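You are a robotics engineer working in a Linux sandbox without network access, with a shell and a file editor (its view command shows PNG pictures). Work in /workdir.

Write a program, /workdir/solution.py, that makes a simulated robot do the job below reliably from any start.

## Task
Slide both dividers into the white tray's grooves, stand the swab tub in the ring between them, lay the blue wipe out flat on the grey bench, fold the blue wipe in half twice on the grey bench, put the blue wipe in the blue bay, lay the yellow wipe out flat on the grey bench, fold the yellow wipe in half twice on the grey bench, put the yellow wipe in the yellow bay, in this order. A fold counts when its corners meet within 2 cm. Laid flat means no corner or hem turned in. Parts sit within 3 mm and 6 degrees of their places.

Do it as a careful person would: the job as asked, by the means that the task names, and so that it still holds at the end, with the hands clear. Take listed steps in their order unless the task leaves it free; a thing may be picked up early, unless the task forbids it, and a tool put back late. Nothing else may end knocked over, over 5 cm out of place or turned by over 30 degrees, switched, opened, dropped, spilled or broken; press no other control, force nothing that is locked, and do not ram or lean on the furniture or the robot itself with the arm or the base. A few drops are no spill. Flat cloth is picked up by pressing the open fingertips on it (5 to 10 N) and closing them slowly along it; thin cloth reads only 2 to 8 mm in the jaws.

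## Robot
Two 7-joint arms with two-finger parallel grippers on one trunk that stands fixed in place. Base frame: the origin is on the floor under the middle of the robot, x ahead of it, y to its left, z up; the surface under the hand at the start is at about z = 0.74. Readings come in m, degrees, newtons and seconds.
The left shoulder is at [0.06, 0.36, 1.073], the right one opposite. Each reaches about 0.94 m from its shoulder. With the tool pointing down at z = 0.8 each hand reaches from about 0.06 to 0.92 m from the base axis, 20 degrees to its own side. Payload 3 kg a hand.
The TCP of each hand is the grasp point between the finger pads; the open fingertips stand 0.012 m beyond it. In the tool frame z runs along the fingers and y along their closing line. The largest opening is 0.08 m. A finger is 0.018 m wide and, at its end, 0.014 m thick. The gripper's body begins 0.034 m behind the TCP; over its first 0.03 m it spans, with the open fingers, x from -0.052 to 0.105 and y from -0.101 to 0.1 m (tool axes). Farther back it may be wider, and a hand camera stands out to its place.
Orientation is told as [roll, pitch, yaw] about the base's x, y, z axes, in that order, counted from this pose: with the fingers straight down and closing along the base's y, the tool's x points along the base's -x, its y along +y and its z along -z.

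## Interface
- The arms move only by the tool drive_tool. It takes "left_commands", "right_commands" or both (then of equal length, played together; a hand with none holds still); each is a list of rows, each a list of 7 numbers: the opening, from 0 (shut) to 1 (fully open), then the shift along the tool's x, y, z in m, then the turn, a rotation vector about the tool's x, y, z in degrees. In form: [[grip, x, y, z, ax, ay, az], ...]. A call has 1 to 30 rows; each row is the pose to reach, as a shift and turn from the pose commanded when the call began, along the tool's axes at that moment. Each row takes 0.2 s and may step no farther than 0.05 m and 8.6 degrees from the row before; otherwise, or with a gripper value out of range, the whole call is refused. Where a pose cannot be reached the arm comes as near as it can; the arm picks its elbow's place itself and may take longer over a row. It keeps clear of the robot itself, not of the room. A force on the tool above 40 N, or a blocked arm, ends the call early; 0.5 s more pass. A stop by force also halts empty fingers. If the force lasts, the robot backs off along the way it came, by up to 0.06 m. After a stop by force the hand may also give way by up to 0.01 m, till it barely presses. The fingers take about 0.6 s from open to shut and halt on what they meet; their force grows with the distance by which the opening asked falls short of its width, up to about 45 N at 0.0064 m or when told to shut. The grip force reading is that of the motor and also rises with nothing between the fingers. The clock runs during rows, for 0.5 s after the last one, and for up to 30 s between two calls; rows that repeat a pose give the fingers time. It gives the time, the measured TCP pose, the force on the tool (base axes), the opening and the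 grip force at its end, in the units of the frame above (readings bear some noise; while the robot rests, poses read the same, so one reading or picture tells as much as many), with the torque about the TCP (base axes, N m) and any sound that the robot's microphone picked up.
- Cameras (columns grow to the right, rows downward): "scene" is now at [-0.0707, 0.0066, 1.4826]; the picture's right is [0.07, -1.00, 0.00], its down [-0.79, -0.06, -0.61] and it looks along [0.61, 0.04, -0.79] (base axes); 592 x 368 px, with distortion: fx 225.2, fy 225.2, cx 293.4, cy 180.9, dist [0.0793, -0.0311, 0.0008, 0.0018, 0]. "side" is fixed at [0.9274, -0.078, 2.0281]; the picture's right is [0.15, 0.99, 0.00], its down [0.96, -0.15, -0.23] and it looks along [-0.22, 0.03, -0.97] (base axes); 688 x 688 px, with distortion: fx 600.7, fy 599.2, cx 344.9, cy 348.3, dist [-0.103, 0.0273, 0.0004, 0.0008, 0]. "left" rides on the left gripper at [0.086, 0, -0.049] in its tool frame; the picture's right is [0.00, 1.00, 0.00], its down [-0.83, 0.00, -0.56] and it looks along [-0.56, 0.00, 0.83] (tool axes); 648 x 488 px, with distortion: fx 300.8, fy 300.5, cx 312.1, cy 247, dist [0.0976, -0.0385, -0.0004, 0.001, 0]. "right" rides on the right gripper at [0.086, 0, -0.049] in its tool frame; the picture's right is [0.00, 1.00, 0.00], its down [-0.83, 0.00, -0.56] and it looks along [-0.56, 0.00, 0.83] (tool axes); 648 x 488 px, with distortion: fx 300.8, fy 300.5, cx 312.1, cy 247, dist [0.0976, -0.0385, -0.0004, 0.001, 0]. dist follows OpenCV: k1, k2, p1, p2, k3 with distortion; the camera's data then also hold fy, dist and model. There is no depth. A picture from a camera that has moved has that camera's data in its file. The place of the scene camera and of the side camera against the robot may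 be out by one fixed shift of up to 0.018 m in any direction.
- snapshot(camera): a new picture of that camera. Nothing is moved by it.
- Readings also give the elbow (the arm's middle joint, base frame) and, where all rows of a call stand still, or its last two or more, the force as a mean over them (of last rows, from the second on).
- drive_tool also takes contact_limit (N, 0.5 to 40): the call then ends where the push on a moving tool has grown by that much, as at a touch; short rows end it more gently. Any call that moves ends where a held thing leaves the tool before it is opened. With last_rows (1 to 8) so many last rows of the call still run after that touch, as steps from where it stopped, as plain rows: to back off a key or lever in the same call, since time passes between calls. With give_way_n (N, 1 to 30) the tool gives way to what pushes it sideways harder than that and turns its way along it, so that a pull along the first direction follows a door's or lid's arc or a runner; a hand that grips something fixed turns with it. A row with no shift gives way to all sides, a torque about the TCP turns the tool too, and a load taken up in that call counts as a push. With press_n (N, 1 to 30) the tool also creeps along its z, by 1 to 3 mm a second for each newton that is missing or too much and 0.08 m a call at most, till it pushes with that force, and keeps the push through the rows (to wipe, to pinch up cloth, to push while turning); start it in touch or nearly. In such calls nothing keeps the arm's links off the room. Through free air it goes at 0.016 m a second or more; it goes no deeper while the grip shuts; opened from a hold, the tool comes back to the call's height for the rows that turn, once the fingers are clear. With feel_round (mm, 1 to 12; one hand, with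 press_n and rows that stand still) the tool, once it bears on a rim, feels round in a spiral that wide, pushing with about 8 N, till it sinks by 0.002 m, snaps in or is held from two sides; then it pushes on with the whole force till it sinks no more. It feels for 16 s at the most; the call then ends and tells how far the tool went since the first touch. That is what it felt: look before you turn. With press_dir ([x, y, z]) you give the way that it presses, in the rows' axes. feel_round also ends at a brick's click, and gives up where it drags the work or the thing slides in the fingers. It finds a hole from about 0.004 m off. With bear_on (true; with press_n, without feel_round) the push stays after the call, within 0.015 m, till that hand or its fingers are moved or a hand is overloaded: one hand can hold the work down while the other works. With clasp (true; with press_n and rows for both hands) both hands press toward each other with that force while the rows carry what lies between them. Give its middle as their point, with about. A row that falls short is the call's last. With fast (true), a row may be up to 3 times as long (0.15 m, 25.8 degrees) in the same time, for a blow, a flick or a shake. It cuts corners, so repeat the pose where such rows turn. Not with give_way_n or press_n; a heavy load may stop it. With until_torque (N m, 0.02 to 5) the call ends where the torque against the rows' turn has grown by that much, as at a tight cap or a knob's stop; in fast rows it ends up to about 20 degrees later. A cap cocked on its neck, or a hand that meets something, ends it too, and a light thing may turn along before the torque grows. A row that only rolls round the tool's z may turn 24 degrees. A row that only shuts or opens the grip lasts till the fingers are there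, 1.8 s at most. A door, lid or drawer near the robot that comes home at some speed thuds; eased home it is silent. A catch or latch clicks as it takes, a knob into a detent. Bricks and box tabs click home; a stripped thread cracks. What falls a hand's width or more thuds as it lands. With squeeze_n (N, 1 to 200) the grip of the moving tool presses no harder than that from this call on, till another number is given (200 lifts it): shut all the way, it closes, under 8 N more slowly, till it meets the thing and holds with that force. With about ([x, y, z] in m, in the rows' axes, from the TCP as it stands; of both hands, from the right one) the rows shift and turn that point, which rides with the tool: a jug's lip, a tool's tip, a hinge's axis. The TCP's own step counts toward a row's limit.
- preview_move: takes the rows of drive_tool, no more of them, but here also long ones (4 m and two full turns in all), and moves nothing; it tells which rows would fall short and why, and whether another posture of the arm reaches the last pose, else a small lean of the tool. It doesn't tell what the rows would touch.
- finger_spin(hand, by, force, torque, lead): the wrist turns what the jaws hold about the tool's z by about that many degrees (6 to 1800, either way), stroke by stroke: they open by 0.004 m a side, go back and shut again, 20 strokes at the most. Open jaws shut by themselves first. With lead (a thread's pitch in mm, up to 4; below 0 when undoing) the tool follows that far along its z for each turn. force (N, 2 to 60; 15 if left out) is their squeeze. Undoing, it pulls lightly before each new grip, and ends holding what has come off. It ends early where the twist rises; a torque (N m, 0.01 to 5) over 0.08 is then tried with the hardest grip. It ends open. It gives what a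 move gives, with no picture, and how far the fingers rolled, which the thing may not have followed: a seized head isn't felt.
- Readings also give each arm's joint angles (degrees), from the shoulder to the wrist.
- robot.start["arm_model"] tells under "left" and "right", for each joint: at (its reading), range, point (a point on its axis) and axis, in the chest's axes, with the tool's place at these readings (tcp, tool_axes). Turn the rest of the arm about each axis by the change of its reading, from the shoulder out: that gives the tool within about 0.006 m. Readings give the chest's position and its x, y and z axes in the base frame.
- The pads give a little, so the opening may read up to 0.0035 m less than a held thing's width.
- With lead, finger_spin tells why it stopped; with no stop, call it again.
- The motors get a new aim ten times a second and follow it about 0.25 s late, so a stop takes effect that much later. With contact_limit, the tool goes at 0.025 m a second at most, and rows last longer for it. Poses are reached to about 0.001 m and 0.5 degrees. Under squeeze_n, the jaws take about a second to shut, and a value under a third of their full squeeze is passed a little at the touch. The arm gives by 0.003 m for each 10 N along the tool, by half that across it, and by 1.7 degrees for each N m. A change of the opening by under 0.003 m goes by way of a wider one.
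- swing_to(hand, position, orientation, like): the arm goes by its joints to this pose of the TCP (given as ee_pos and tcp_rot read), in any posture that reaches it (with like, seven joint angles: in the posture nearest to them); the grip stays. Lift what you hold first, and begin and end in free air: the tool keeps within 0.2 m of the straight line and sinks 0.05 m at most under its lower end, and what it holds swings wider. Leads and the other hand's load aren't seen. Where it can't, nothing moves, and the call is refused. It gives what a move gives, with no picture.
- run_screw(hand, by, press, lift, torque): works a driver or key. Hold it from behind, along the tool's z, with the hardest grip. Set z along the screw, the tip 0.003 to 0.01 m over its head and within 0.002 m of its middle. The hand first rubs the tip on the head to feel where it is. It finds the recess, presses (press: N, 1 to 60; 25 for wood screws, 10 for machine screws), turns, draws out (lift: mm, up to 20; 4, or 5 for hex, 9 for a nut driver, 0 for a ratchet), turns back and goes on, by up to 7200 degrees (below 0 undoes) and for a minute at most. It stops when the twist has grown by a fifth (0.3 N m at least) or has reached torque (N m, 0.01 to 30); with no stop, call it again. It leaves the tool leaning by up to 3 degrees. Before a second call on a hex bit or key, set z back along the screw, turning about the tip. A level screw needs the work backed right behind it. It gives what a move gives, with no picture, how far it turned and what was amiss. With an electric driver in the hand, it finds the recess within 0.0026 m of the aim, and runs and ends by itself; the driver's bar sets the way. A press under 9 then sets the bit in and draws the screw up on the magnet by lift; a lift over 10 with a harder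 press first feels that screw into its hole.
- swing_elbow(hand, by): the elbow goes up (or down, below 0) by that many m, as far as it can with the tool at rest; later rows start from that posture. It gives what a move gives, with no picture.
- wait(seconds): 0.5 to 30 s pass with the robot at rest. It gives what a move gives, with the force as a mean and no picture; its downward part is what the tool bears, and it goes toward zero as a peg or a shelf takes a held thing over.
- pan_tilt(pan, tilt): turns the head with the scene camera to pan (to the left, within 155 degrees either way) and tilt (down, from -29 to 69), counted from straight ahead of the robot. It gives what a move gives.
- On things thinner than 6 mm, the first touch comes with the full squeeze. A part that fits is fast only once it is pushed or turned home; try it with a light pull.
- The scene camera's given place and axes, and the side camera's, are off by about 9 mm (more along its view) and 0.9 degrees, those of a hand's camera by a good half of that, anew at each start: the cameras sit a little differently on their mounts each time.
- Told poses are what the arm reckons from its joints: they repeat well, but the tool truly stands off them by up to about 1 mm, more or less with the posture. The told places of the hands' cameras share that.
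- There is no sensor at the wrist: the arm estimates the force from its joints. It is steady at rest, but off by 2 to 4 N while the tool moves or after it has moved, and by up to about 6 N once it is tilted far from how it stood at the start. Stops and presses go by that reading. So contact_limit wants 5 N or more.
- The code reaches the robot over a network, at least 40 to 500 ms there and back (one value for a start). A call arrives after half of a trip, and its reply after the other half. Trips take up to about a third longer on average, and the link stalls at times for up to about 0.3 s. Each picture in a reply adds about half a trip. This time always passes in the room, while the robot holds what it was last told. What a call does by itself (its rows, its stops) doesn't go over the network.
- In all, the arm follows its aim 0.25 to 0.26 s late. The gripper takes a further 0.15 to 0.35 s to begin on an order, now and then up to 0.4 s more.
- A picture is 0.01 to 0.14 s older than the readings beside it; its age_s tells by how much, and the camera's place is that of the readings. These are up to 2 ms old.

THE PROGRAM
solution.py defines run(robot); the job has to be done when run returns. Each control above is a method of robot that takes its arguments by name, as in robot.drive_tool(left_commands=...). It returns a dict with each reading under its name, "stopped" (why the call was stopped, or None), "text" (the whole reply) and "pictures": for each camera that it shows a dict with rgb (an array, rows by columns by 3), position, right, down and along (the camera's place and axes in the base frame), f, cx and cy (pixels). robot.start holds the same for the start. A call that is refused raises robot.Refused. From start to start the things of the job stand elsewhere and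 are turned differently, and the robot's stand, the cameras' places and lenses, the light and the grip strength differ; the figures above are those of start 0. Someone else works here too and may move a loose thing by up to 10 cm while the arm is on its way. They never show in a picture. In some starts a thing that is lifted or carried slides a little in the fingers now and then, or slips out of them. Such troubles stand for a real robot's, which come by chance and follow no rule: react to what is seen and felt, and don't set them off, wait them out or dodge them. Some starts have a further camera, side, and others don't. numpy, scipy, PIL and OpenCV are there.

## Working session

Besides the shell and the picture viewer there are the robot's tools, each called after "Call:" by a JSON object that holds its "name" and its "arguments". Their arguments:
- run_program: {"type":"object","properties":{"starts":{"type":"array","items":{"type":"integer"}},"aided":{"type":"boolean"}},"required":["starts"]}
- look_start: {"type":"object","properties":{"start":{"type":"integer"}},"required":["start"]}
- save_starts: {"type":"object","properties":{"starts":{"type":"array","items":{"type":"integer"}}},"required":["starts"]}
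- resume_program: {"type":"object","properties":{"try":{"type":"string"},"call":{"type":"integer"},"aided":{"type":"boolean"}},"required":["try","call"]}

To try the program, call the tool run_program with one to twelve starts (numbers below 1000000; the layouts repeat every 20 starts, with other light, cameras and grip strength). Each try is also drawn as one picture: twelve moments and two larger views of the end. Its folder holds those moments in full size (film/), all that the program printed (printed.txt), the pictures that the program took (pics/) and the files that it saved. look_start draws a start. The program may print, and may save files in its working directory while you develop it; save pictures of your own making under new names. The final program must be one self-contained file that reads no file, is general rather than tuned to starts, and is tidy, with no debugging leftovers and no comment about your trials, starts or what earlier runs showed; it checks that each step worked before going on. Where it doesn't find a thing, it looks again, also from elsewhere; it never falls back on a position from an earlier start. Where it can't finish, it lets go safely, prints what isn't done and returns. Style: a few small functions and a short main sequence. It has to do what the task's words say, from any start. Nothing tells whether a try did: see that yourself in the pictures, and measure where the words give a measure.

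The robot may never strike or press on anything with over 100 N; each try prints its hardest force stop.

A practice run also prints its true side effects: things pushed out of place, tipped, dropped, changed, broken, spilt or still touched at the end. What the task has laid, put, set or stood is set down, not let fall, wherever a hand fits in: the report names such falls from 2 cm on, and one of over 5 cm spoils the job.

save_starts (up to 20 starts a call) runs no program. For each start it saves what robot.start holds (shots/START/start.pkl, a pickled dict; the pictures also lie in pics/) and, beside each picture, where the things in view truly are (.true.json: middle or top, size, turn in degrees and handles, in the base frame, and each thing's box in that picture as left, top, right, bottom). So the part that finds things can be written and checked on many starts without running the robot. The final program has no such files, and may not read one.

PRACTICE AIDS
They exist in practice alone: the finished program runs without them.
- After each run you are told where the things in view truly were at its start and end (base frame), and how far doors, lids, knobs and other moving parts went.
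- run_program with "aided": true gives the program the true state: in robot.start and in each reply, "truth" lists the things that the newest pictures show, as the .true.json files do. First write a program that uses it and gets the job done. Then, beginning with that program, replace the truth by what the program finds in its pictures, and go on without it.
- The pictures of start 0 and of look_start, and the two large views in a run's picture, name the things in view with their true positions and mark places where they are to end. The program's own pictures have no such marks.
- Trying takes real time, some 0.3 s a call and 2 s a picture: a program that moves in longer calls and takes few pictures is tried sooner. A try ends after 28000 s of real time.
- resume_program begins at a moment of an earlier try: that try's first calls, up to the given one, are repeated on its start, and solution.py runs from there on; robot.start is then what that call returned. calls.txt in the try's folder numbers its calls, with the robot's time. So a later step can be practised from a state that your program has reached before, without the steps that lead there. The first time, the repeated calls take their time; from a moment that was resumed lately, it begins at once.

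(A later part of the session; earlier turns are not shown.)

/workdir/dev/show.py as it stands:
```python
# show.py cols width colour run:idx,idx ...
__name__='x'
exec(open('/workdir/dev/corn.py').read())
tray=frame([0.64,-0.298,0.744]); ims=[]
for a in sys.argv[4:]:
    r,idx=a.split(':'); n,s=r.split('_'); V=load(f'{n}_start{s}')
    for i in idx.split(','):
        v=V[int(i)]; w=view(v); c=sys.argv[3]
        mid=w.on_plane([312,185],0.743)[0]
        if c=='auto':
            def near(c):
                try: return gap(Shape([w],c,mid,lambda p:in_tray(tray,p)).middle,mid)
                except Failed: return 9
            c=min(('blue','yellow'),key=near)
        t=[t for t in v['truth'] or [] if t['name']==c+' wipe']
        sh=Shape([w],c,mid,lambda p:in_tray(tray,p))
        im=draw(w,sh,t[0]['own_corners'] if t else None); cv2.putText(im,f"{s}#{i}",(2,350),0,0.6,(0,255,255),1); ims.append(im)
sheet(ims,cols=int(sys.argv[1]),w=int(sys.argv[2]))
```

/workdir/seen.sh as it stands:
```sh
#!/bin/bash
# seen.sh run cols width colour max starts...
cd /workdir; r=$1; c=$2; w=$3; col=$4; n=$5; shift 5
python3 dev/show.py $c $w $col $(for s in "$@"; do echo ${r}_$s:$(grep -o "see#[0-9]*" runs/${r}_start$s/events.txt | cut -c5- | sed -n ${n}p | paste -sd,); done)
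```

Call:
{"name": "run_program", "arguments": {"starts": [0,1,2,3,4,5,7,9,14,16], "aided": true}}

```text
start 0: the program ran to its end; ended at 353 s after 202 calls; force stops 0; side effects: wipe yellow is still touched; picture: runs/019_start0/film.png
truly, at the start (base frame, m): red divider middle [0.792, -0.352, 0.774], turned -83.0 degrees; red divider middle [0.836, -0.346, 0.774], turned -83.0 degrees; swab tub middle [0.794, -0.056, 0.785], turned -125.0 degrees; blue wipe middle [0.674, 0.419, 0.758], its own corners [[0.61, 0.477, 0.741], [0.615, 0.39, 0.741], [0.664, 0.314, 0.741], [0.759, 0.481, 0.745]], 32% lying open; grey bench top [0.62, 0.052, 0.74], turned -90.0 degrees; blue bay top [0.64, -0.187, 0.744], turned 180.0 degrees; yellow wipe middle [0.702, 0.123, 0.755], its own corners [[0.743, 0.062, 0.741], [0.78, 0.173, 0.764], [0.65, 0.233, 0.741], [0.632, 0.016, 0.745]], 43% lying open; yellow bay top [0.64, -0.409, 0.744], turned 180.0 degrees; white tray middle [0.64, -0.298, 0.762], turned 180.0 degrees; black slotted rest middle [0.814, -0.349, 0.75], turned -83.0 degrees
truly, at the end (base frame, m): red divider middle [0.792, -0.352, 0.774], turned -83.0 degrees; red divider middle [0.836, -0.346, 0.774], turned -83.0 degrees; swab tub middle [0.794, -0.056, 0.785], turned -125.0 degrees; blue wipe middle [0.649, -0.189, 0.756], its own corners [[0.61, -0.243, 0.747], [0.647, -0.235, 0.747], [0.659, -0.256, 0.747], [0.627, -0.237, 0.746]], 19% lying open; grey bench top [0.62, 0.052, 0.74], turned -90.0 degrees; blue bay top [0.64, -0.187, 0.744], turned 180.0 degrees; yellow wipe middle [0.637, -0.406, 0.766], its own corners [[0.651, -0.471, 0.745], [0.665, -0.457, 0.761], [0.664, -0.456, 0.752], [0.654, -0.466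, 0.746]], 13% lying open; yellow bay top [0.64, -0.409, 0.744], turned 180.0 degrees; white tray middle [0.64, -0.298, 0.762], turned 180.0 degrees; black slotted rest middle [0.814, -0.349, 0.75], turned -83.0 degrees
Traceback (most recent call last):
  File "solution.py", line 904, in run
    experiment(RIG)
    ~~~~~~~~~~^^^^^
  File "solution.py", line 987, in experiment
    put_in_bay(rig, colour, tray, shape)
    ~~~~~~~~~~^^^^^^^^^^^^^^^^^^^^^^^^^^
  File "solution.py", line 851, in put_in_bay
    carry(rig, goal, step=0.015)
    ~~~~~^^^^^^^^^^^^^^^^^^^^^^^
  File "solution.py", line 615, in carry
    raise Failed("an arm is blocked")
<run_path>.Failed: an arm is blocked

real 661 elbows [0.3891, -0.4342]

start 1: the program ran to its end; ended at 252 s after 139 calls; force stops 2, the hardest at 40 N; side effects: none; picture: runs/019_start1/film.png
truly, at the start (base frame, m): red divider middle [0.843, -0.231, 0.774], turned -113.0 degrees; red divider middle [0.883, -0.248, 0.774], turned -113.0 degrees; swab tub middle [0.779, -0.055, 0.785], turned -73.0 degrees; blue wipe middle [0.677, 0.401, 0.758], its own corners [[0.597, 0.415, 0.741], [0.633, 0.354, 0.741], [0.696, 0.306, 0.741], [0.733, 0.494, 0.746]], 33% lying open; grey bench top [0.62, 0.052, 0.74], turned -90.0 degrees; blue bay top [0.64, -0.187, 0.744], turned 180.0 degrees; yellow wipe middle [0.753, 0.086, 0.755], its own corners [[0.783, 0.037, 0.743], [0.818, 0.166, 0.741], [0.717, 0.175, 0.741], [0.715, -0.03, 0.746]], 39% lying open; yellow bay top [0.64, -0.409, 0.744], turned 180.0 degrees; white tray middle [0.64, -0.298, 0.762], turned 180.0 degrees; black slotted rest middle [0.863, -0.239, 0.75], turned -113.0 degrees
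truly, at the end (base frame, m): red divider middle [0.843, -0.231, 0.774], turned -113.0 degrees; red divider middle [0.883, -0.248, 0.774], turned -113.0 degrees; swab tub middle [0.779, -0.055, 0.785], turned -73.0 degrees; blue wipe middle [0.427, 0.004, 0.753], its own corners [[0.364, -0.003, 0.743], [0.46, -0.064, 0.742], [0.463, -0.009, 0.743], [0.39, 0.11, 0.757]], 34% lying open; grey bench top [0.62, 0.052, 0.74], turned -90.0 degrees; blue bay top [0.64, -0.187, 0.744], turned 180.0 degrees; yellow wipe middle [0.753, 0.086, 0.755], its own corners [[0.783, 0.037, 0.743], [0.818, 0.166, 0.741], [0.717, 0.175, 0.741], [0.715, -0.03, 0.746]], 39% lying open; white tray middle [0.64, -0.298, 0.762], turned 180.0 degrees
eriment(RIG)
    ~~~~~~~~~~^^^^^
  File "solution.py", line 986, in experiment
    shape = fold(rig, colour, tray, shape, True)
  File "solution.py", line 836, in fold
    mark("gaps", "fold")  # DEV
    ~~~~^^^^^^^^^^^^^^^^
  File "solution.py", line 965, in mark
    ev(*V["line"], "WORST", mm(max(np.linalg.norm(C[i] - C[j]) for i, j in (combinations(range(4), 2) if V["line"][0] == "F2" else V["pairs"]))))
                               ~~~^^^^^^^^^^^^^^^^^^^^^^^^^^^^^^^^^^^^^^^^^^^^^^^^^^^^^^^^^^^^^^^^^^^^^^^^^^^^^^^^^^^^^^^^^^^^^^^^^^^^^^^^^^^^^
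ValueError: max() iterable argument is empty

real 430 elbows [0.3821, -0.376]

start 2: the program ran to its end; ended at 551 s after 245 calls; force stops 2, the hardest at 40 N; side effects: none; picture: runs/019_start2/film.png
truly, at the start (base frame, m): red divider middle [0.787, -0.265, 0.774], turned -75.0 degrees; red divider middle [0.83, -0.254, 0.774], turned -75.0 degrees; swab tub middle [0.857, -0.039, 0.785], turned -138.0 degrees; blue wipe middle [0.616, 0.391, 0.757], its own corners [[0.575, 0.424, 0.741], [0.547, 0.365, 0.759], [0.615, 0.264, 0.741], [0.724, 0.431, 0.746]], 37% lying open; grey bench top [0.62, 0.052, 0.74], turned -90.0 degrees; blue bay top [0.64, -0.187, 0.744], turned 180.0 degrees; yellow wipe middle [0.771, 0.077, 0.754], its own corners [[0.806, 0.043, 0.742], [0.837, 0.151, 0.751], [0.709, 0.172, 0.741], [0.714, -0.045, 0.744]], 46% lying open; yellow bay top [0.64, -0.409, 0.744], turned 180.0 degrees; white tray middle [0.64, -0.298, 0.762], turned 180.0 degrees; black slotted rest middle [0.809, -0.259, 0.75], turned -75.0 degrees
truly, at the end (base frame, m): red divider middle [0.787, -0.265, 0.774], turned -75.0 degrees; red divider middle [0.83, -0.254, 0.774], turned -75.0 degrees; swab tub middle [0.857, -0.039, 0.785], turned -138.0 degrees; blue wipe middle [0.655, -0.184, 0.756], its own corners [[0.593, -0.132, 0.757], [0.597, -0.135, 0.752], [0.605, -0.131, 0.745], [0.639, -0.125, 0.745]], 22% lying open; grey bench top [0.62, 0.052, 0.74], turned -90.0 degrees; blue bay top [0.64, -0.187, 0.744], turned 180.0 degrees; yellow wipe middle [0.376, -0.014, 0.743], its own corners [[0.441, -0.099, 0.742], [0.497, 0.104, 0.741], [0.255, 0.105, 0.747], [0.259, -0.139, 0.743]], 91% lying open; yellow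 bay top [0.64, -0.409, 0.744], turned 180.0 degrees; white tray middle [0.64, -0.298, 0.762], turned 180.0 degrees
Traceback (most recent call last):
  File "solution.py", line 904, in run
    experiment(RIG)
    ~~~~~~~~~~^^^^^
  File "solution.py", line 984, in experiment
    shape = lay_flat(rig, colour, tray, np.array(true(colour + " wipe")[0]["centre"]))
  File "solution.py", line 796, in lay_flat
    raise Failed(f"the {colour} wipe could not be laid flat")
<run_path>.Failed: the yellow wipe could not be laid flat

real 976 elbows [0.383, -0.3851]

start 3: the program ran to its end; ended at 590 s after 291 calls; force stops 1, the hardest at 40 N; side effects: none; picture: runs/019_start3/film.png
truly, at the start (base frame, m): red divider middle [0.795, -0.312, 0.774], turned -95.0 degrees; red divider middle [0.838, -0.316, 0.774], turned -95.0 degrees; swab tub middle [0.788, -0.166, 0.785], turned 70.0 degrees; blue wipe middle [0.693, 0.393, 0.76], its own corners [[0.632, 0.452, 0.741], [0.615, 0.366, 0.741], [0.679, 0.309, 0.741], [0.775, 0.453, 0.745]], 32% lying open; grey bench top [0.62, 0.052, 0.74], turned -90.0 degrees; blue bay top [0.64, -0.187, 0.744], turned 180.0 degrees; yellow wipe middle [0.723, 0.1, 0.756], its own corners [[0.755, 0.064, 0.741], [0.803, 0.145, 0.779], [0.685, 0.211, 0.741], [0.63, 0.01, 0.743]], 42% lying open; yellow bay top [0.64, -0.409, 0.744], turned 180.0 degrees; white tray middle [0.64, -0.298, 0.762], turned 180.0 degrees; black slotted rest middle [0.817, -0.314, 0.75], turned -95.0 degrees
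truly, at the end (base frame, m): red divider middle [0.795, -0.312, 0.774], turned -95.0 degrees; red divider middle [0.838, -0.316, 0.774], turned -95.0 degrees; swab tub middle [0.788, -0.166, 0.785], turned 70.0 degrees; blue wipe middle [0.637, -0.192, 0.75], its own corners [[0.698, -0.252, 0.753], [0.695, -0.244, 0.745], [0.681, -0.26, 0.751], [0.695, -0.251, 0.75]], 25% lying open; grey bench top [0.62, 0.052, 0.74], turned -90.0 degrees; blue bay top [0.64, -0.187, 0.744], turned 180.0 degrees; yellow wipe middle [0.377, 0.023, 0.743], its own corners [[0.461, -0.021, 0.741], [0.49, 0.146, 0.741], [0.247, 0.131, 0.747], [0.278, -0.114, 0.744]], 88% lying open; yellow bay top [0.64, -0.409, 0.744], turned 180.0 degrees; white tray middle [0.64, -0.298, 0.762], turned 180.0 degrees
Traceback (most recent call last):
  File "solution.py", line 904, in run
    experiment(RIG)
    ~~~~~~~~~~^^^^^
  File "solution.py", line 984, in experiment
    shape = lay_flat(rig, colour, tray, np.array(true(colour + " wipe")[0]["centre"]))
  File "solution.py", line 796, in lay_flat
    raise Failed(f"the {colour} wipe could not be laid flat")
<run_path>.Failed: the yellow wipe could not be laid flat

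real 1066 elbows [0.385, -0.3849]

start 4: the program ran to its end; ended at 202 s after 133 calls; force stops 1, the hardest at 40 N; side effects: none; picture: runs/019_start4/film.png
truly, at the start (base frame, m): red divider middle [0.839, -0.273, 0.774], turned -86.0 degrees; red divider middle [0.883, -0.27, 0.774], turned -86.0 degrees; swab tub middle [0.773, -0.015, 0.785], turned -66.0 degrees; blue wipe middle [0.641, 0.398, 0.76], its own corners [[0.567, 0.417, 0.742], [0.586, 0.33, 0.741], [0.659, 0.294, 0.741], [0.713, 0.483, 0.745]], 36% lying open; grey bench top [0.62, 0.052, 0.74], turned -90.0 degrees; blue bay top [0.64, -0.187, 0.744], turned 180.0 degrees; yellow wipe middle [0.701, 0.117, 0.753], its own corners [[0.721, 0.088, 0.747], [0.755, 0.193, 0.742], [0.653, 0.213, 0.741], [0.648, -0.001, 0.743]], 42% lying open; yellow bay top [0.64, -0.409, 0.744], turned 180.0 degrees; white tray middle [0.64, -0.298, 0.762], turned 180.0 degrees; black slotted rest middle [0.861, -0.272, 0.75], turned -86.0 degrees
truly, at the end (base frame, m): red divider middle [0.839, -0.273, 0.774], turned -86.0 degrees; red divider middle [0.883, -0.27, 0.774], turned -86.0 degrees; swab tub middle [0.773, -0.015, 0.785], turned -66.0 degrees; blue wipe middle [0.375, 0.0, 0.752], its own corners [[0.41, 0.109, 0.743], [0.379, -0.08, 0.747], [0.422, -0.087, 0.741], [0.45, 0.024, 0.744]], 28% lying open; grey bench top [0.62, 0.052, 0.74], turned -90.0 degrees; blue bay top [0.64, -0.187, 0.744], turned 180.0 degrees; yellow wipe middle [0.701, 0.117, 0.753], its own corners [[0.721, 0.088, 0.747], [0.755, 0.193, 0.742], [0.653, 0.213, 0.741], [0.648, -0.001, 0.743]], 42% lying open; yellow bay top [0.64, -0.409, 0.744], turned 180.0 degrees; white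 tray middle [0.64, -0.298, 0.762], turned 180.0 degrees
eriment(RIG)
    ~~~~~~~~~~^^^^^
  File "solution.py", line 986, in experiment
    shape = fold(rig, colour, tray, shape, True)
  File "solution.py", line 836, in fold
    mark("gaps", "fold")  # DEV
    ~~~~^^^^^^^^^^^^^^^^
  File "solution.py", line 965, in mark
    ev(*V["line"], "WORST", mm(max(np.linalg.norm(C[i] - C[j]) for i, j in (combinations(range(4), 2) if V["line"][0] == "F2" else V["pairs"]))))
                               ~~~^^^^^^^^^^^^^^^^^^^^^^^^^^^^^^^^^^^^^^^^^^^^^^^^^^^^^^^^^^^^^^^^^^^^^^^^^^^^^^^^^^^^^^^^^^^^^^^^^^^^^^^^^^^^^
ValueError: max() iterable argument is empty

real 356 elbows [0.3811, -0.37]

start 5: the program ran to its end; ended at 179 s after 127 calls; force stops 9, the hardest at 43 N; side effects: wipe blue on the floor; picture: runs/019_start5/film.png
truly, at the start (base frame, m): red divider middle [0.778, -0.306, 0.774], turned -83.0 degrees; red divider middle [0.821, -0.3, 0.774], turned -83.0 degrees; swab tub middle [0.869, -0.039, 0.785], turned -48.0 degrees; blue wipe middle [0.634, 0.424, 0.758], its own corners [[0.59, 0.472, 0.741], [0.557, 0.397, 0.741], [0.609, 0.329, 0.741], [0.739, 0.453, 0.745]], 35% lying open; grey bench top [0.62, 0.052, 0.74], turned -90.0 degrees; blue bay top [0.64, -0.187, 0.744], turned 180.0 degrees; yellow wipe middle [0.716, 0.099, 0.755], its own corners [[0.749, 0.073, 0.745], [0.762, 0.186, 0.769], [0.677, 0.194, 0.741], [0.667, -0.021, 0.743]], 40% lying open; yellow bay top [0.64, -0.409, 0.744], turned 180.0 degrees; white tray middle [0.64, -0.298, 0.762], turned 180.0 degrees; black slotted rest middle [0.799, -0.303, 0.75], turned -83.0 degrees
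truly, at the end (base frame, m): red divider middle [0.778, -0.306, 0.774], turned -83.0 degrees; red divider middle [0.821, -0.3, 0.774], turned -83.0 degrees; swab tub middle [0.869, -0.039, 0.785], turned -48.0 degrees; blue wipe middle [0.259, -0.099, 0.021], its own corners [[0.115, -0.099, 0.049], [0.249, -0.079, 0.001], [0.371, -0.107, 0.001], [0.303, 0.029, 0.004]], 51% lying open; grey bench top [0.62, 0.052, 0.74], turned -90.0 degrees; blue bay top [0.64, -0.187, 0.744], turned 180.0 degrees; yellow wipe middle [0.716, 0.099, 0.755], its own corners [[0.749, 0.073, 0.745], [0.762, 0.186, 0.769], [0.677, 0.194, 0.741], [0.667, -0.021, 0.743]], 40% lying open; yellow bay top [0.64, -0.409, 0.744], turned 180.0 degrees; white tray middle [0.64, -0.298, 0.762], turned 180.0 degrees; black slotted rest middle [0.799, -0.303, 0.75], turned -83.0 degrees
Traceback (most recent call last):
  File "solution.py", line 904, in run
    experiment(RIG)
    ~~~~~~~~~~^^^^^
  File "solution.py", line 984, in experiment
    shape = lay_flat(rig, colour, tray, np.array(true(colour + " wipe")[0]["centre"]))
  File "solution.py", line 796, in lay_flat
    raise Failed(f"the {colour} wipe could not be laid flat")
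<run_path>.Failed: the blue wipe could not be laid flat

real 289 elbows [0.3961, -0.3699]

start 7: the program ran to its end; ended at 343 s after 147 calls; force stops 1, the hardest at 40 N; side effects: none; picture: runs/019_start7/film.png
truly, at the start (base frame, m): red divider middle [0.805, -0.308, 0.774], turned -111.0 degrees; red divider middle [0.846, -0.324, 0.774], turned -111.0 degrees; swab tub middle [0.833, -0.005, 0.785], turned -55.0 degrees; blue wipe middle [0.664, 0.406, 0.757], its own corners [[0.613, 0.418, 0.741], [0.618, 0.336, 0.745], [0.721, 0.307, 0.744], [0.718, 0.497, 0.746]], 37% lying open; grey bench top [0.62, 0.052, 0.74], turned -90.0 degrees; blue bay top [0.64, -0.187, 0.744], turned 180.0 degrees; yellow wipe middle [0.735, 0.11, 0.755], its own corners [[0.754, 0.07, 0.741], [0.819, 0.146, 0.769], [0.664, 0.217, 0.741], [0.672, 0.008, 0.744]], 40% lying open; yellow bay top [0.64, -0.409, 0.744], turned 180.0 degrees; white tray middle [0.64, -0.298, 0.762], turned 180.0 degrees; black slotted rest middle [0.826, -0.316, 0.75], turned -111.0 degrees
truly, at the end (base frame, m): red divider middle [0.805, -0.308, 0.774], turned -111.0 degrees; red divider middle [0.846, -0.324, 0.774], turned -111.0 degrees; swab tub middle [0.833, -0.005, 0.785], turned -55.0 degrees; blue wipe middle [0.376, 0.005, 0.742], its own corners [[0.507, -0.11, 0.741], [0.462, 0.121, 0.741], [0.248, 0.122, 0.748], [0.266, -0.114, 0.746]], 94% lying open; grey bench top [0.62, 0.052, 0.74], turned -90.0 degrees; blue bay top [0.64, -0.187, 0.744], turned 180.0 degrees; yellow wipe middle [0.735, 0.11, 0.755], its own corners [[0.754, 0.07, 0.741], [0.819, 0.146, 0.769], [0.664, 0.217, 0.741], [0.672, 0.008, 0.744]], 40% lying open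; yellow bay top [0.64, -0.409, 0.744], turned 180.0 degrees; white tray middle [0.64, -0.298, 0.762], turned 180.0 degrees
Traceback (most recent call last):
  File "solution.py", line 904, in run
    experiment(RIG)
    ~~~~~~~~~~^^^^^
  File "solution.py", line 984, in experiment
    shape = lay_flat(rig, colour, tray, np.array(true(colour + " wipe")[0]["centre"]))
  File "solution.py", line 796, in lay_flat
    raise Failed(f"the {colour} wipe could not be laid flat")
<run_path>.Failed: the blue wipe could not be laid flat

real 531 elbows [0.3887, -0.388]

start 9: the program ran to its end; ended at 469 s after 251 calls; force stops 0; side effects: none; picture: runs/019_start9/film.png
truly, at the start (base frame, m): red divider middle [0.812, -0.229, 0.774], turned -108.0 degrees; red divider middle [0.854, -0.242, 0.774], turned -108.0 degrees; swab tub middle [0.752, -0.049, 0.785], turned 128.0 degrees; blue wipe middle [0.724, 0.392, 0.759], its own corners [[0.656, 0.408, 0.741], [0.681, 0.325, 0.741], [0.761, 0.298, 0.741], [0.769, 0.486, 0.745]], 33% lying open; grey bench top [0.62, 0.052, 0.74], turned -90.0 degrees; blue bay top [0.64, -0.187, 0.744], turned 180.0 degrees; yellow wipe middle [0.74, 0.113, 0.754], its own corners [[0.76, 0.07, 0.744], [0.802, 0.183, 0.76], [0.705, 0.212, 0.741], [0.695, 0.004, 0.747]], 38% lying open; yellow bay top [0.64, -0.409, 0.744], turned 180.0 degrees; white tray middle [0.64, -0.298, 0.762], turned 180.0 degrees; black slotted rest middle [0.833, -0.235, 0.75], turned -108.0 degrees
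truly, at the end (base frame, m): red divider middle [0.812, -0.229, 0.774], turned -108.0 degrees; red divider middle [0.854, -0.242, 0.774], turned -108.0 degrees; swab tub middle [0.752, -0.049, 0.785], turned 128.0 degrees; blue wipe middle [0.638, -0.184, 0.749], its own corners [[0.577, -0.243, 0.755], [0.591, -0.247, 0.745], [0.576, -0.239, 0.749], [0.576, -0.237, 0.75]], 27% lying open; grey bench top [0.62, 0.052, 0.74], turned -90.0 degrees; blue bay top [0.64, -0.187, 0.744], turned -180.0 degrees; yellow wipe middle [0.644, -0.409, 0.751], its own corners [[0.677, -0.472, 0.745], [0.697, -0.46, 0.757], [0.704, -0.459, 0.747], [0.718, -0.445, 0.748]], 27% lying open; yellow bay top [0.64, -0.409, 0.744], turned -180.0 degrees; white tray middle [0.64, -0.298, 0.762], turned -180.0 degrees; black slotted rest middle [0.833, -0.235, 0.75], turned -108.0 degrees
real 847 elbows [0.392, -0.4349]

start 14: the program ran to its end; ended at 448 s after 252 calls; force stops 2, the hardest at 42 N; side effects: wipe yellow is still touched; picture: runs/019_start14/film.png
truly, at the start (base frame, m): red divider middle [0.842, -0.238, 0.774], turned -85.0 degrees; red divider middle [0.886, -0.234, 0.774], turned -85.0 degrees; swab tub middle [0.733, -0.033, 0.785], turned 53.0 degrees; blue wipe middle [0.656, 0.395, 0.759], its own corners [[0.615, 0.438, 0.741], [0.584, 0.361, 0.741], [0.618, 0.308, 0.742], [0.752, 0.426, 0.746]], 33% lying open; grey bench top [0.62, 0.052, 0.74], turned -90.0 degrees; blue bay top [0.64, -0.187, 0.744], turned 180.0 degrees; yellow wipe middle [0.76, 0.086, 0.755], its own corners [[0.804, 0.049, 0.741], [0.815, 0.171, 0.746], [0.676, 0.15, 0.741], [0.748, -0.017, 0.755]], 38% lying open; yellow bay top [0.64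, -0.409, 0.744], turned 180.0 degrees; white tray middle [0.64, -0.298, 0.762], turned 180.0 degrees; black slotted rest middle [0.864, -0.236, 0.75], turned -85.0 degrees
truly, at the end (base frame, m): red divider middle [0.842, -0.238, 0.774], turned -85.0 degrees; red divider middle [0.886, -0.234, 0.774], turned -85.0 degrees; swab tub middle [0.704, -0.076, 0.761], turned -92.0 degrees; blue wipe middle [0.648, -0.191, 0.749], its own corners [[0.707, -0.249, 0.754], [0.716, -0.235, 0.746], [0.701, -0.255, 0.748], [0.706, -0.249, 0.746]], 27% lying open; grey bench top [0.62, 0.052, 0.74], turned -90.0 degrees; blue bay top [0.64, -0.187, 0.744], turned -180.0 degrees; yellow wipe middle [0.646, -0.405, 0.846], its own corners [[0.658, -0.461, 0.817], [0.678, -0.45, 0.827], [0.668, -0.445, 0.815], [0.671, -0.453, 0.823]], 11% lying open; yellow bay top [0.64, -0.409, 0.744], turned -180.0 degrees; white tray middle [0.64, -0.298, 0.762], turned -180.0 degrees; black slotted rest middle [0.864, -0.236, 0.75], turned -85.0 degrees
Traceback (most recent call last):
  File "solution.py", line 904, in run
    experiment(RIG)
    ~~~~~~~~~~^^^^^
  File "solution.py", line 987, in experiment
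    put_in_bay(rig, colour, tray, shape)
    ~~~~~~~~~~^^^^^^^^^^^^^^^^^^^^^^^^^^
  File "solution.py", line 851, in put_in_bay
    carry(rig, goal, step=0.015)
    ~~~~~^^^^^^^^^^^^^^^^^^^^^^^
  File "solution.py", line 615, in carry
    raise Failed("an arm is blocked")
<run_path>.Failed: an arm is blocked

real 786 elbows [0.3881, -0.435]

start 16: the program ran to its end; ended at 483 s after 260 calls; force stops 3, the hardest at 40 N; side effects: none; picture: runs/019_start16/film.png
truly, at the start (base frame, m): red divider middle [0.796, -0.301, 0.774], turned -90.0 degrees; red divider middle [0.84, -0.301, 0.774], turned -90.0 degrees; swab tub middle [0.855, -0.048, 0.785], turned -7.0 degrees; blue wipe middle [0.686, 0.396, 0.759], its own corners [[0.643, 0.464, 0.741], [0.614, 0.391, 0.741], [0.625, 0.317, 0.741], [0.797, 0.415, 0.744]], 33% lying open; grey bench top [0.62, 0.052, 0.74], turned -90.0 degrees; blue bay top [0.64, -0.187, 0.744], turned 180.0 degrees; yellow wipe middle [0.732, 0.106, 0.754], its own corners [[0.76, 0.086, 0.741], [0.786, 0.18, 0.743], [0.654, 0.189, 0.741], [0.687, -0.017, 0.743]], 40% lying open; yellow bay top [0.64, -0.409, 0.744], turned 180.0 degrees; white tray middle [0.64, -0.298, 0.762], turned 180.0 degrees
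truly, at the end (base frame, m): red divider middle [0.796, -0.301, 0.774], turned -90.0 degrees; red divider middle [0.84, -0.301, 0.774], turned -90.0 degrees; swab tub middle [0.855, -0.048, 0.785], turned -7.0 degrees; blue wipe middle [0.631, -0.184, 0.755], its own corners [[0.602, -0.125, 0.745], [0.614, -0.123, 0.745], [0.593, -0.123, 0.754], [0.597, -0.127, 0.753]], 20% lying open; grey bench top [0.62, 0.052, 0.74], turned -90.0 degrees; blue bay top [0.64, -0.187, 0.744], turned 180.0 degrees; yellow wipe middle [0.42, 0.002, 0.744], its own corners [[0.487, -0.054, 0.741], [0.556, 0.094, 0.741], [0.318, 0.14, 0.746], [0.294, -0.102, 0.743]], 86% lying open; yellow bay top [0.64, -0.409, 0.744], turned 180.0 degrees; white tray middle [0.64, -0.298, 0.762], turned 180.0 degrees; black slotted rest middle [0.818, -0.301, 0.75], turned -90.0 degrees
Traceback (most recent call last):
  File "solution.py", line 904, in run
    experiment(RIG)
    ~~~~~~~~~~^^^^^
  File "solution.py", line 984, in experiment
    shape = lay_flat(rig, colour, tray, np.array(true(colour + " wipe")[0]["centre"]))
  File "solution.py", line 796, in lay_flat
    raise Failed(f"the {colour} wipe could not be laid flat")
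<run_path>.Failed: the yellow wipe could not be laid flat

real 814 elbows [0.387, -0.3869]
```

```bash
cd /workdir; for s in 0 1 2 3 4 9 14 16; do echo "== $s"; grep -h "CYCLE\|^F[12]\|BAY\|odd" runs/019_start$s/events.txt; done | cut -c1-220; for s in 0 1 4 7; do echo "== $s"; grep -v "CYCLE\|^F[12]\|BAY\|odd" runs/019_start$s/events.txt | head -24; done
```

```text
== 0
CYCLE blue {'op': 0.06, 'F': 8.0, 'spin': 90.0, 'taco': 90.0}
F1  pre [[-12,-13],[-8,-14]] shut [[-1,-12],[0,-12]] [2.4,2.4] up [[-3,-8],[1,-12]] hang [[-3,-10],[4,-7]] laid [[2,-6],[5,-7]] fold [[2,-6],[6,-7]] WORST 12
F2 hem+1 pre [[-8,0],[-19,-4]] shut [[-7,2],[-17,-3]] [4.4,7.0] up [[-2,-11],[-14,-15]] hang [[1,-18],[-16,-19]] laid [[57,-5],[12,-22]] fold [[58,-19],[18,-24]] WORST 63
BAY [8.4] [0.649, -0.189, 0.756] 0.781 WORST 51
CYCLE yellow {'op': 0.08, 'F': 13.0, 'spin': -90.0, 'taco': 90.0}
F1  pre [[-4,-10],[-5,-1]] shut [[-4,-8],[-1,-3]] [2.6,2.4] up [[-3,-6],[2,-1]] hang [[-3,-8],[2,0]] laid [[2,-8],[4,-4]] fold [[3,-8],[3,-4]] WORST 9
F2 hem-1 pre [[-22,1],[-9,1]] shut [[-25,-3],[-11,-5]] [3.7,4.4] up [[-31,-3],[-16,-4]] hang [[-29,-1],[-15,-5]] laid [[-14,6],[-10,-2]] fold [[-1,10],[-6,0]] WORST 12
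== 1
CYCLE blue {'op': 0.06, 'F': 13.0, 'spin': -90.0, 'taco': 0.0}
F1  pre [[-6,-4],[-10,-4]] shut [[-3,-7],[-10,-8]] [2.7,0.0] up [[-1,-9],[-9,-10]] hang [[-4,-5],[2,-141]] laid [[-8,14],[199,-88]] fold [[-5,12],[199,-92]] WORST 219
odd
== 2
CYCLE blue {'op': 0.08, 'F': 13.0, 'spin': -90.0, 'taco': 90.0}
F1  pre [[1,7],[-4,5]] shut [[3,7],[-1,5]] [2.5,2.3] up [[1,9],[-1,3]] hang [[3,5],[0,5]] laid [[6,7],[3,6]] fold [[6,7],[3,6]] WORST 10
F2 hem-1 pre [[-3,-3],[-16,0]] shut [[-1,0],[-13,4]] [6.5,4.2] up [[2,6],[-13,8]] hang [[1,5],[-17,6]] laid [[14,10],[-6,2]] fold [[14,12],[-6,2]] WORST 29
BAY [5.7] [0.655, -0.184, 0.756] 0.78 WORST 48
CYCLE yellow {'op': 0.08, 'F': 8.0, 'spin': -90.0, 'taco': 0.0}
== 3
CYCLE blue {'op': 0.08, 'F': 13.0, 'spin': 90.0, 'taco': 0.0}
F1  pre [[1,-2],[5,-9]] shut [[-1,-4],[4,-6]] [2.6,2.6] up [[-3,-1],[3,-8]] hang [[-1,-4],[3,-6]] laid [[4,-4],[6,-6]] fold [[4,-4],[6,-6]] WORST 9
F2 hem+1 pre [[-3,7],[-13,3]] shut [[-2,4],[-11,1]] [4.2,4.2] up [[-1,6],[-10,5]] hang [[0,7],[-13,7]] laid [[9,2],[-7,10]] fold [[11,0],[-5,11]] WORST 20
BAY [5.4] [0.637, -0.192, 0.75] 0.765 WORST 22
CYCLE yellow {'op': 0.08, 'F': 13.0, 'spin': -90.0, 'taco': 90.0}
== 4
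CYCLE blue {'op': 0.08, 'F': 13.0, 'spin': 90.0, 'taco': 90.0}
F1  pre [[-1,8],[7,2]] shut [[18,-5],[2,-8]] [0.0,2.7] up [[17,-7],[-2,-12]] hang [[0,163],[3,-6]] laid [[203,98],[-12,-41]] fold [[200,100],[-12,-56]] WORST 224
odd
== 9
CYCLE blue {'op': 0.06, 'F': 8.0, 'spin': 90.0, 'taco': 90.0}
F1  pre [[-6,-7],[-11,-17]] shut [[1,-8],[-2,-12]] [2.7,2.4] up [[0,-4],[0,-12]] hang [[0,-5],[1,-5]] laid [[5,-5],[5,-9]] fold [[6,-5],[5,-9]] WORST 11
F2 hem+1 pre [[-4,0],[-19,0]] shut [[-2,2],[-12,-1]] [3.7,6.1] up [[0,5],[-11,4]] hang [[4,3],[-7,3]] laid [[17,-3],[-3,-1]] fold [[16,-3],[-4,0]] WORST 22
BAY [6.8] [0.638, -0.184, 0.749] 0.765 WORST 19
CYCLE yellow {'op': 0.08, 'F': 13.0, 'spin': -90.0, 'taco': 90.0}
F1  pre [[-4,-8],[-9,7]] shut [[-3,-8],[-13,-1]] [2.4,2.7] up [[-3,-11],[-16,0]] hang [[-2,-10],[-18,-4]] laid [[7,-14],[-12,-6]] fold [[7,-13],[-12,-4]] WORST 18
F2 hem-1 pre [[-14,-11],[3,8]] shut [[-13,-3],[3,9]] [3.4,8.2] up [[-25,-7],[-10,3]] hang [[-9,-1],[-22,-10]] laid [[4,14],[-19,-10]] fold [[9,13],[-19,-7]] WORST 41
BAY [7.1] [0.644, -0.409, 0.751] 0.772 WORST 49
== 14
CYCLE blue {'op': 0.06, 'F': 8.0, 'spin': 90.0, 'taco': 0.0}
F1  pre [[1,-1],[8,0]] shut [[1,-3],[2,-4]] [2.4,2.4] up [[1,-3],[0,-3]] hang [[-1,-5],[1,0]] laid [[6,-3],[4,-5]] fold [[7,-3],[5,-5]] WORST 9
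F2 hem+1 pre [[-1,4],[-8,5]] shut [[-1,4],[-9,6]] [4.8,5.1] up [[4,5],[-5,8]] hang [[-1,9],[-13,11]] laid [[12,6],[-7,12]] fold [[12,5],[-8,12]] WORST 21
BAY [6.6] [0.648, -0.191, 0.749] 0.76 WORST 25
CYCLE yellow {'op': 0.06, 'F': 8.0, 'spin': -90.0, 'taco': 90.0}
F1  pre [[-1,-4],[-3,-8]] shut [[0,-6],[-4,-9]] [2.4,2.4] up [[2,-7],[-7,-11]] hang [[-1,-6],[-3,-8]] laid [[4,-6],[-2,-6]] fold [[4,-6],[-1,-6]] WORST 15
F2 hem-1 pre [[-5,-1],[8,6]] shut [[-3,2],[8,6]] [5.4,4.2] up [[-4,-4],[9,1]] hang [[-4,-5],[10,2]] laid [[8,6],[9,4]] fold [[7,6],[9,4]] WORST 22
== 16
CYCLE blue {'op': 0.08, 'F': 8.0, 'spin': -90.0, 'taco': 90.0}
F1  pre [[-2,13],[-8,2]] shut [[1,12],[-1,6]] [3.0,2.8] up [[2,12],[-1,5]] hang [[2,9],[-1,6]] laid [[4,7],[2,4]] fold [[4,7],[2,4]] WORST 9
F2 hem-1 pre [[-10,-4],[-20,-1]] shut [[-7,-5],[-17,0]] [7.6,7.9] up [[-2,3],[-15,4]] hang [[-2,1],[-23,0]] laid [[3,4],[-23,-3]] fold [[5,6],[-22,-2]] WORST 25
BAY [9.1] [0.631, -0.184, 0.755] 0.779 WORST 23
CYCLE yellow {'op': 0.06, 'F': 8.0, 'spin': -90.0, 'taco': 90.0}
== 0
  see#9 t32 share 0.31 [1.2, 0.1, 1.0, 1.2, 1.4, 0.5] true 0.32 [87,90,192,149,172,170] 0.801
pull 0.5 -135 -24 0.57
  see#10 t51 share 0.43 [0.2, 1.4, 0.3] true 0.43 [96,183,236,131,262,164] 0.785
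slide -128 0.03
  see#11 t66 share 0.44 [0.2, 1.3, 0.4] true 0.44 [96,191,231,128,265,164] 0.782
spread [2.6,2.4] 0.1 0.4 0.2 4 [46.0, 46.0]
  see#12 t115 share 0.97 [0.1, 0.2, 0.4, 0.2] true 0.96 [243,232,242,241,349,328] 0.753
    flat? 0.97 [241,245,240,238] [335,346] 7 [8,0,5,2]
  see#23 t148 share 0.51 [0.3, 0.8, 0.2, 0.2] true 0.51 [246,7,245,12,252,239] 0.753
slide 94 0.01
  see#24 t162 share 0.52 [0.3, 0.3, 0.6, 0.2] true 0.5 [243,7,244,10,250,238] 0.753
  see#35 t197 share 0.26 [0.2, 1.2, 0.4, 0.4] true 0.26 [63,32,30,12,36,55] 0.762
  see#39 t229 share 0.44 [0.6, 0.1, 0.1] true 0.43 [119,145,218,120,195,217] 0.786
pull 0.1 -135 -22 0.37
  see#40 t246 share 1.00 [0.2, 0.7, 0.3, 0.1] true 0.99 [240,243,249,247,350,343] 0.746
    flat? 1.005 [245,247,242,244] [349,343] 3 [2,0,1,4]
  see#51 t279 share 0.51 [0.3, 0.4, 0.2, 0.3] true 0.52 [245,9,249,5,253,241] 0.753
slide -86 0.01
  see#52 t292 share 0.52 [1.0, 0.2, 0.2, 0.3] true 0.51 [244,10,249,5,253,240] 0.752
  see#63 t327 share 0.25 [0.8, 0.3, 0.2] true 0.25 [12,5,6,10,8,10] 0.774
== 1
  see#9 t33 share 0.32 [0.6, 0.8, 0.1] true 0.33 [71,79,192,157,147,172] 0.798
pull 0.1 -135 -15 0.59
  see#10 t53 share 0.55 [0.3, 1.2, 0.3] true 0.56 [120,192,242,205,298,208] 0.776
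slide -120 0.02
  see#11 t68 share 0.71 [0.6, 0.3, 0.1] true 0.72 [182,177,244,225,325,246] 0.772
slide -30 0.02
  see#12 t79 share 0.68 [0.2, 0.1, 0.3] true 0.69 [137,181,245,243,298,248] 0.763
spread [2.4,2.1] 0.1 0.1 0.3 0 [47.0, 48.0]
  see#13 t112 share 0.94 [0.1, 0.1, 0.3, 0.2] true 0.95 [237,211,243,244,344,317] 0.758
    flat? 0.941 [236,249,243,225] [329,344] 14 [20,7,1,2]
spread [2.7,0.0] 0 0.3 0.2 4 [48.0, 45.0]
  see#14 t136 share 0.92 [0.2, 0.3, 0.4, 0.2] true 0.93 [240,209,237,238,341,312] 0.757
    flat? 0.922 [232,244,239,229] [325,342] 15 [20,6,2,3]
spread [2.7,2.7] 0.1 0.4 0.2 4 [52.0, 49.0]
  see#15 t171 share 0.97 [0.2, 0.2, 0.3, 0.4] true 0.97 [243,237,242,244,343,340] 0.748
    flat? 0.967 [237,242,240,241] [338,341] 4 [3,2,4,2]
  see#26 t207 share 0.48 [0.1, 0.2, 0.4, 0.2] true 0.49 [215,14,179,219,202,182] 0.765
slide -101 0.04
  see#27 t221 share 0.49 [0.4, 0.3, 0.2, 0.1] true 0.49 [215,14,183,219,202,186] 0.765
== 4
  see#9 t31 share 0.35 [0.2, 0.2, 0.4] true 0.36 [89,81,197,160,154,199] 0.805
pull 0.2 -135 -22 0.55
  see#10 t49 share 0.90 [0.4, 0.1, 0.1, 0.2] true 0.89 [236,214,244,241,348,311] 0.764
    flat? 0.896 [201,240,246,242] [350,304] 27 [2,2,5,2]
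slide 68 0.04
  see#11 t61 share 0.96 [0.5, 0.6, 0.1, 0.3] true 0.95 [235,240,242,242,350,328] 0.751
    flat? 0.955 [233,239,244,241] [349,327] 3 [2,0,2,2]
spread [2.9,2.7] 0.102 0.1 0.3 -14 [49.0, 50.0]
  see#13 t93 share 0.98 [0.1, 0.3, 0.6, 0.4] true 0.97 [239,239,244,239,339,340] 0.747
    flat? 0.978 [239,243,240,245] [337,347] 8 [2,10,0,1]
slide -11 0.06
  see#14 t102 share 0.98 [0.5, 0.8, 0.6, 0.3] true 0.97 [236,239,245,239,340,338] 0.747
    flat? 0.976 [239,240,248,239] [346,337] 8 [9,0,2,3]
spread [2.7,2.7] 0.1 0.6 0.3 -4 [52.0, 47.0]
  see#16 t138 share 0.98 [0.1, 0.4, 0.3, 0.2] true 0.98 [239,240,245,241,341,341] 0.749
    flat? 0.984 [240,242,241,246] [341,344] 6 [3,6,1,2]
  see#27 t170 share 0.51 [0.1, 0.5, 0.2] true 0.51 [166,57,231,224,186,174] 0.784
slide -40 0.05
  see#28 t181 share 0.52 [0.3, 0.2, 0.1] true 0.52 [177,60,242,225,187,182] 0.784
== 7
  see#9 t36 share 0.36 [0.6, 0.4, 0.1] true 0.37 [82,107,190,131,155,190] 0.797
pull 0.1 -135 -20 0.6
  see#10 t58 share 0.50 [0.9, 0.9, 0.8, 0.3] true 0.5 [94,130,241,147,207,200] 0.782
slide -121 0.03
  see#11 t73 share 0.50 [0.8, 1.0, 0.1, 0.7] true 0.51 [99,131,242,148,209,206] 0.783
spread [2.9,2.2] 0.099 0.1 0.7 6 [47.0, 47.0]
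  see#12 t112 share 0.92 [0.1, 1.4, 0.3, 0.1] true 0.92 [236,193,241,246,345,299] 0.764
    flat? 0.921 [208,246,245,241] [318,345] 6 [2,1,5,6]
spread [2.9,0.7] 0 0.3 0.1 6 [46.0, 52.0]
  see#13 t137 share 0.92 [0.2, 0.9, 0.3, 0.2] true 0.92 [236,184,238,243,344,288] 0.762
    flat? 0.923 [208,240,250,244] [315,349] 8 [3,0,4,10]
spread [2.5,2.9] 0.103 0.3 0.2 4 [46.0, 47.0]
  see#14 t171 share 0.96 [0.1, 1.2, 0.5, 0.2] true 0.96 [230,209,241,244,348,303] 0.757
    flat? 0.96 [236,247,241,238] [337,343] 14 [20,2,8,2]
slide -10 0.05
  see#16 t184 share 0.94 [0.1, 0.4, 0.2] true 0.93 [230,192,238,243,347,287] 0.757
    flat? 0.939 [240,242,243,226] [344,328] 14 [3,6,5,18]
spread [2.9,7.6] 0 0.4 0.2 -4 [45.0, 51.0]
  see#18 t212 share 0.95 [0.1, 0.4, 0.2] true 0.94 [230,194,242,240,346,291] 0.756
    flat? 0.945 [244,240,240,230] [344,331] 17 [0,3,4,21]
spread [2.9,3.2] 0.103 0.4 0.2 -4 [46.0, 46.0]
  see#19 t250 share 0.97 [0.1, 1.4, 0.5, 0.2] true 0.97 [227,210,245,245,349,304] 0.755
    flat? 0.968 [237,246,242,239] [338,344] 14 [20,2,6,2]
slide -11 0.05
```

```bash
cd /workdir && head -8 runs/019_start5/events.txt; grep -n '!!' runs/019_start5/log.txt | head -5 | cut -c1-420; tail -14 runs/019_start0/log.txt | head -0; grep '^\[' runs/019_start0/log.txt | tail -6 | cut -c1-330; for s in 2 3 16; do echo "== $s"; sed -n '/CYCLE yellow/,$p' runs/019_start$s/events.txt | grep -v "flat?" | head -12; done;  ./seen.sh 019 8 200 blue '1,4' 5 7 1 4
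```

```text
CYCLE blue {'op': 0.06, 'F': 13.0, 'spin': -90.0, 'taco': 0.0}
  see#9 t31 share 0.36 [0.1, 1.0, 0.2, 0.2] true 0.35 [82,86,180,150,144,190] 0.801
pull 0.2 -135 34 0.54
  see#11 t50 share 0.37 [0.1, 1.3, 0.2] true 0.36 [96,116,192,127,155,206] 0.792
pull 0.2 -100 33 0.06
  see#13 t66 share 0.04 [0.7, 0.8] true 0.51 [144,125,152,232,261,121] 0.063
pull 0.7 -135 -80 0.09
  see#15 t79 share 0.04 [0.6, 0.8, 0.8] true 0.51 [144,125,152,232,261,121] 0.063
54:[46] t72.8  l:[0.21,-0.0514,0.7527][-0.1,0.1,-56.6] F[0.8,0.2,1.4] w0.0147 ey0.17 j[68,24,1,146,-1,9,14]  !! stopped in row 2 (left hand): the force on the tool passed its limit at 40 N (the readings are from after the stop); the commanded pose is now the mea
66:[56] t85.8  l:[0.2277,-0.0416,0.7524][0.2,-0.3,-60.3] F[-0.9,4.2,12.6] w0.0145 ey0.17 j[64,24,1,146,-5,8,11]  !! stopped in row 3 (left hand): the force on the tool passed its limit at 42 N (the readings are from after the stop); the commanded pose is now the mea
78:[66] t99.1  l:[0.2093,-0.0334,0.7523][0.1,0.0,-55.7] F[2.4,0.5,-0.1] w0.0154 ey0.17 j[65,23,2,149,-6,7,18]  !! stopped in row 2 (left hand): the force on the tool passed its limit at 40 N (the readings are from after the stop); the commanded pose is now the mea
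90:[76] t112.5  l:[0.2305,-0.0323,0.7525][0.0,0.0,-61.2] F[2.3,2.0,3.2] w0.0147 ey0.18 j[60,24,3,147,-10,8,13]  !! stopped in row 3 (left hand): the force on the tool passed its limit at 40 N (the readings are from after the stop); the commanded pose is now the mea
102:[86] t125.2  l:[0.2101,-0.0458,0.7524][0.0,-0.1,-56.8] F[-0.1,0.5,0.0] w0.0154 ey0.17 j[62,24,4,146,-13,8,23]  !! stopped in row 2 (left hand): the force on the tool passed its limit at 40 N (the readings are from after the stop); the commanded pose is now the mea
[197] t341.3  r:[0.3993,0.0055,0.7568][-0.3,-0.2,87.7] F[0.5,-0.2,9.7] w0.0053 ey-0.26 j[16,33,25,132,-40,21,-11]
[198] t347.0  r:[0.6381,-0.411,0.8885][0.3,0.0,89.9] F[-0.2,-1.6,-0.8] w0.0053 ey-0.43 j[-33,23,29,120,-16,41,-83]
[199] t348.0  r:[0.6388,-0.4102,0.8806][0.3,0.0,89.9] F[0.2,-1.0,-0.6] w0.0053 ey-0.43 j[-33,24,28,119,-17,40,-82]  !! the right forearm leant on something, up to 15 N  !! stopped in row 2 (right hand): the arm was blocked; the commanded pose is now the measured one
[200] t349.9  r:[0.6385,-0.4094,0.8738][0.4,0.0,89.9] F[-1.9,-0.7,-0.8] w0.0053 ey-0.42 j[-27,23,22,120,-14,38,-85]  !! the right forearm leant on something, up to 24 N  !! stopped in row 2 (right hand): the arm was blocked; the commanded pose is now the measured one
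[201] t352.0  r:[0.6393,-0.4081,0.7882][0.0,0.0,89.9] F[-0.7,-1.0,-0.5] w0.0053 ey-0.43 j[-23,34,17,118,-20,29,-81]  !! the right forearm leant on something, up to 23 N  !! stopped in row 8 (right hand): the arm was blocked; the commanded pose is now the measured one
[202] t353.1  r:[0.64,-0.4067,0.7774][0.0,0.0,89.9] F[-0.5,-1.2,-1.7] w0.0053 ey-0.43 j[-22,35,17,118,-20,28,-80]  !! the right forearm leant on something, up to 27 N  !! stopped in row 2 (right hand): the arm was blocked; the commanded pose is now the measured one
== 2
CYCLE yellow {'op': 0.08, 'F': 8.0, 'spin': -90.0, 'taco': 0.0}
  see#38 t221 share 0.45 [0.1, 0.9, 0.1] true 0.46 [113,130,217,127,161,232] 0.786
pull 0.1 -135 -31 0.43
  see#39 t239 share 0.84 [0.8, 0.7, 0.1, 0.1] true 0.84 [128,243,244,239,266,327] 0.76
spread [2.7,2.1] 0.102 0.1 0.1 -15 [45.0, 46.0]
  see#40 t279 share 0.91 [0.7, 0.5, 0.2] true 0.91 [217,241,243,184,286,334] 0.77
spread [2.7,2.3] 0.104 0.5 0.2 4 [45.0, 50.0]
  see#41 t330 share 0.92 [0.3, 0.4, 0.3] true 0.93 [223,243,243,188,298,333] 0.768
slide -10 0.05
  see#42 t341 share 0.92 [0.5, 0.3, 0.2] true 0.92 [213,243,240,180,278,334] 0.766
spread [2.9,2.5] 0.102 0.3 0.2 -6 [46.0, 50.0]
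  see#43 t386 share 0.91 [0.6, 0.3, 0.2] true 0.92 [214,240,238,180,269,338] 0.766
== 3
CYCLE yellow {'op': 0.08, 'F': 13.0, 'spin': -90.0, 'taco': 90.0}
  see#44 t316 share 0.43 [0.6, 0.3, 0.1] true 0.42 [102,140,208,136,163,222] 0.793
pull 0.1 -135 -12 0.37
  see#45 t332 share 0.85 [1.0, 0.6, 0.3, 0.2] true 0.84 [131,243,245,237,266,329] 0.759
spread [2.6,2.2] 0.101 0.3 0.2 -14 [47.0, 47.0]
  see#46 t366 share 0.88 [0.8, 0.4, 0.3] true 0.87 [162,240,245,213,253,339] 0.761
slide -10 0.06
  see#47 t376 share 0.87 [0.7, 0.3, 0.4] true 0.89 [163,242,245,211,255,339] 0.761
spread [2.6,1.9] 0.102 0.3 0.4 -4 [47.0, 46.0]
  see#48 t404 share 0.86 [0.5, 0.5, 0.2] true 0.86 [161,243,244,213,260,335] 0.76
slide -8 0.06
  see#49 t414 share 0.86 [1.3, 0.8, 0.4, 0.6] true 0.87 [163,244,243,212,260,335] 0.76
== 16
CYCLE yellow {'op': 0.06, 'F': 8.0, 'spin': -90.0, 'taco': 90.0}
  see#41 t225 share 0.39 [0.7, 0.5, 0.1, 0.1] true 0.4 [98,132,209,126,148,220] 0.79
pull 0.1 -135 -42 0.41
  see#42 t242 share 0.85 [0.9, 0.1, 0.1] true 0.83 [131,242,247,230,251,332] 0.761
spread [2.5,1.9] 0.103 0.1 0.1 -15 [45.0, 46.0]
  see#43 t271 share 0.93 [0.8, 0.1, 0.3] true 0.92 [173,241,244,202,251,340] 0.765
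slide -7 0.06
  see#44 t281 share 0.93 [0.9, 0.2, 0.3] true 0.92 [183,243,243,187,247,340] 0.767
spread [3.0,8.7] 0 0.2 0.3 -5 [45.0, 49.0]
  see#45 t306 share 0.91 [0.7, 0.5, 0.2] true 0.89 [181,234,244,186,248,333] 0.768
spread [3.0,3.7] 0.103 0.5 0.2 -4 [45.0, 46.0]
  see#46 t345 share 0.93 [0.7, 0.4, 0.3] true 0.93 [204,242,246,180,272,334] 0.763
```

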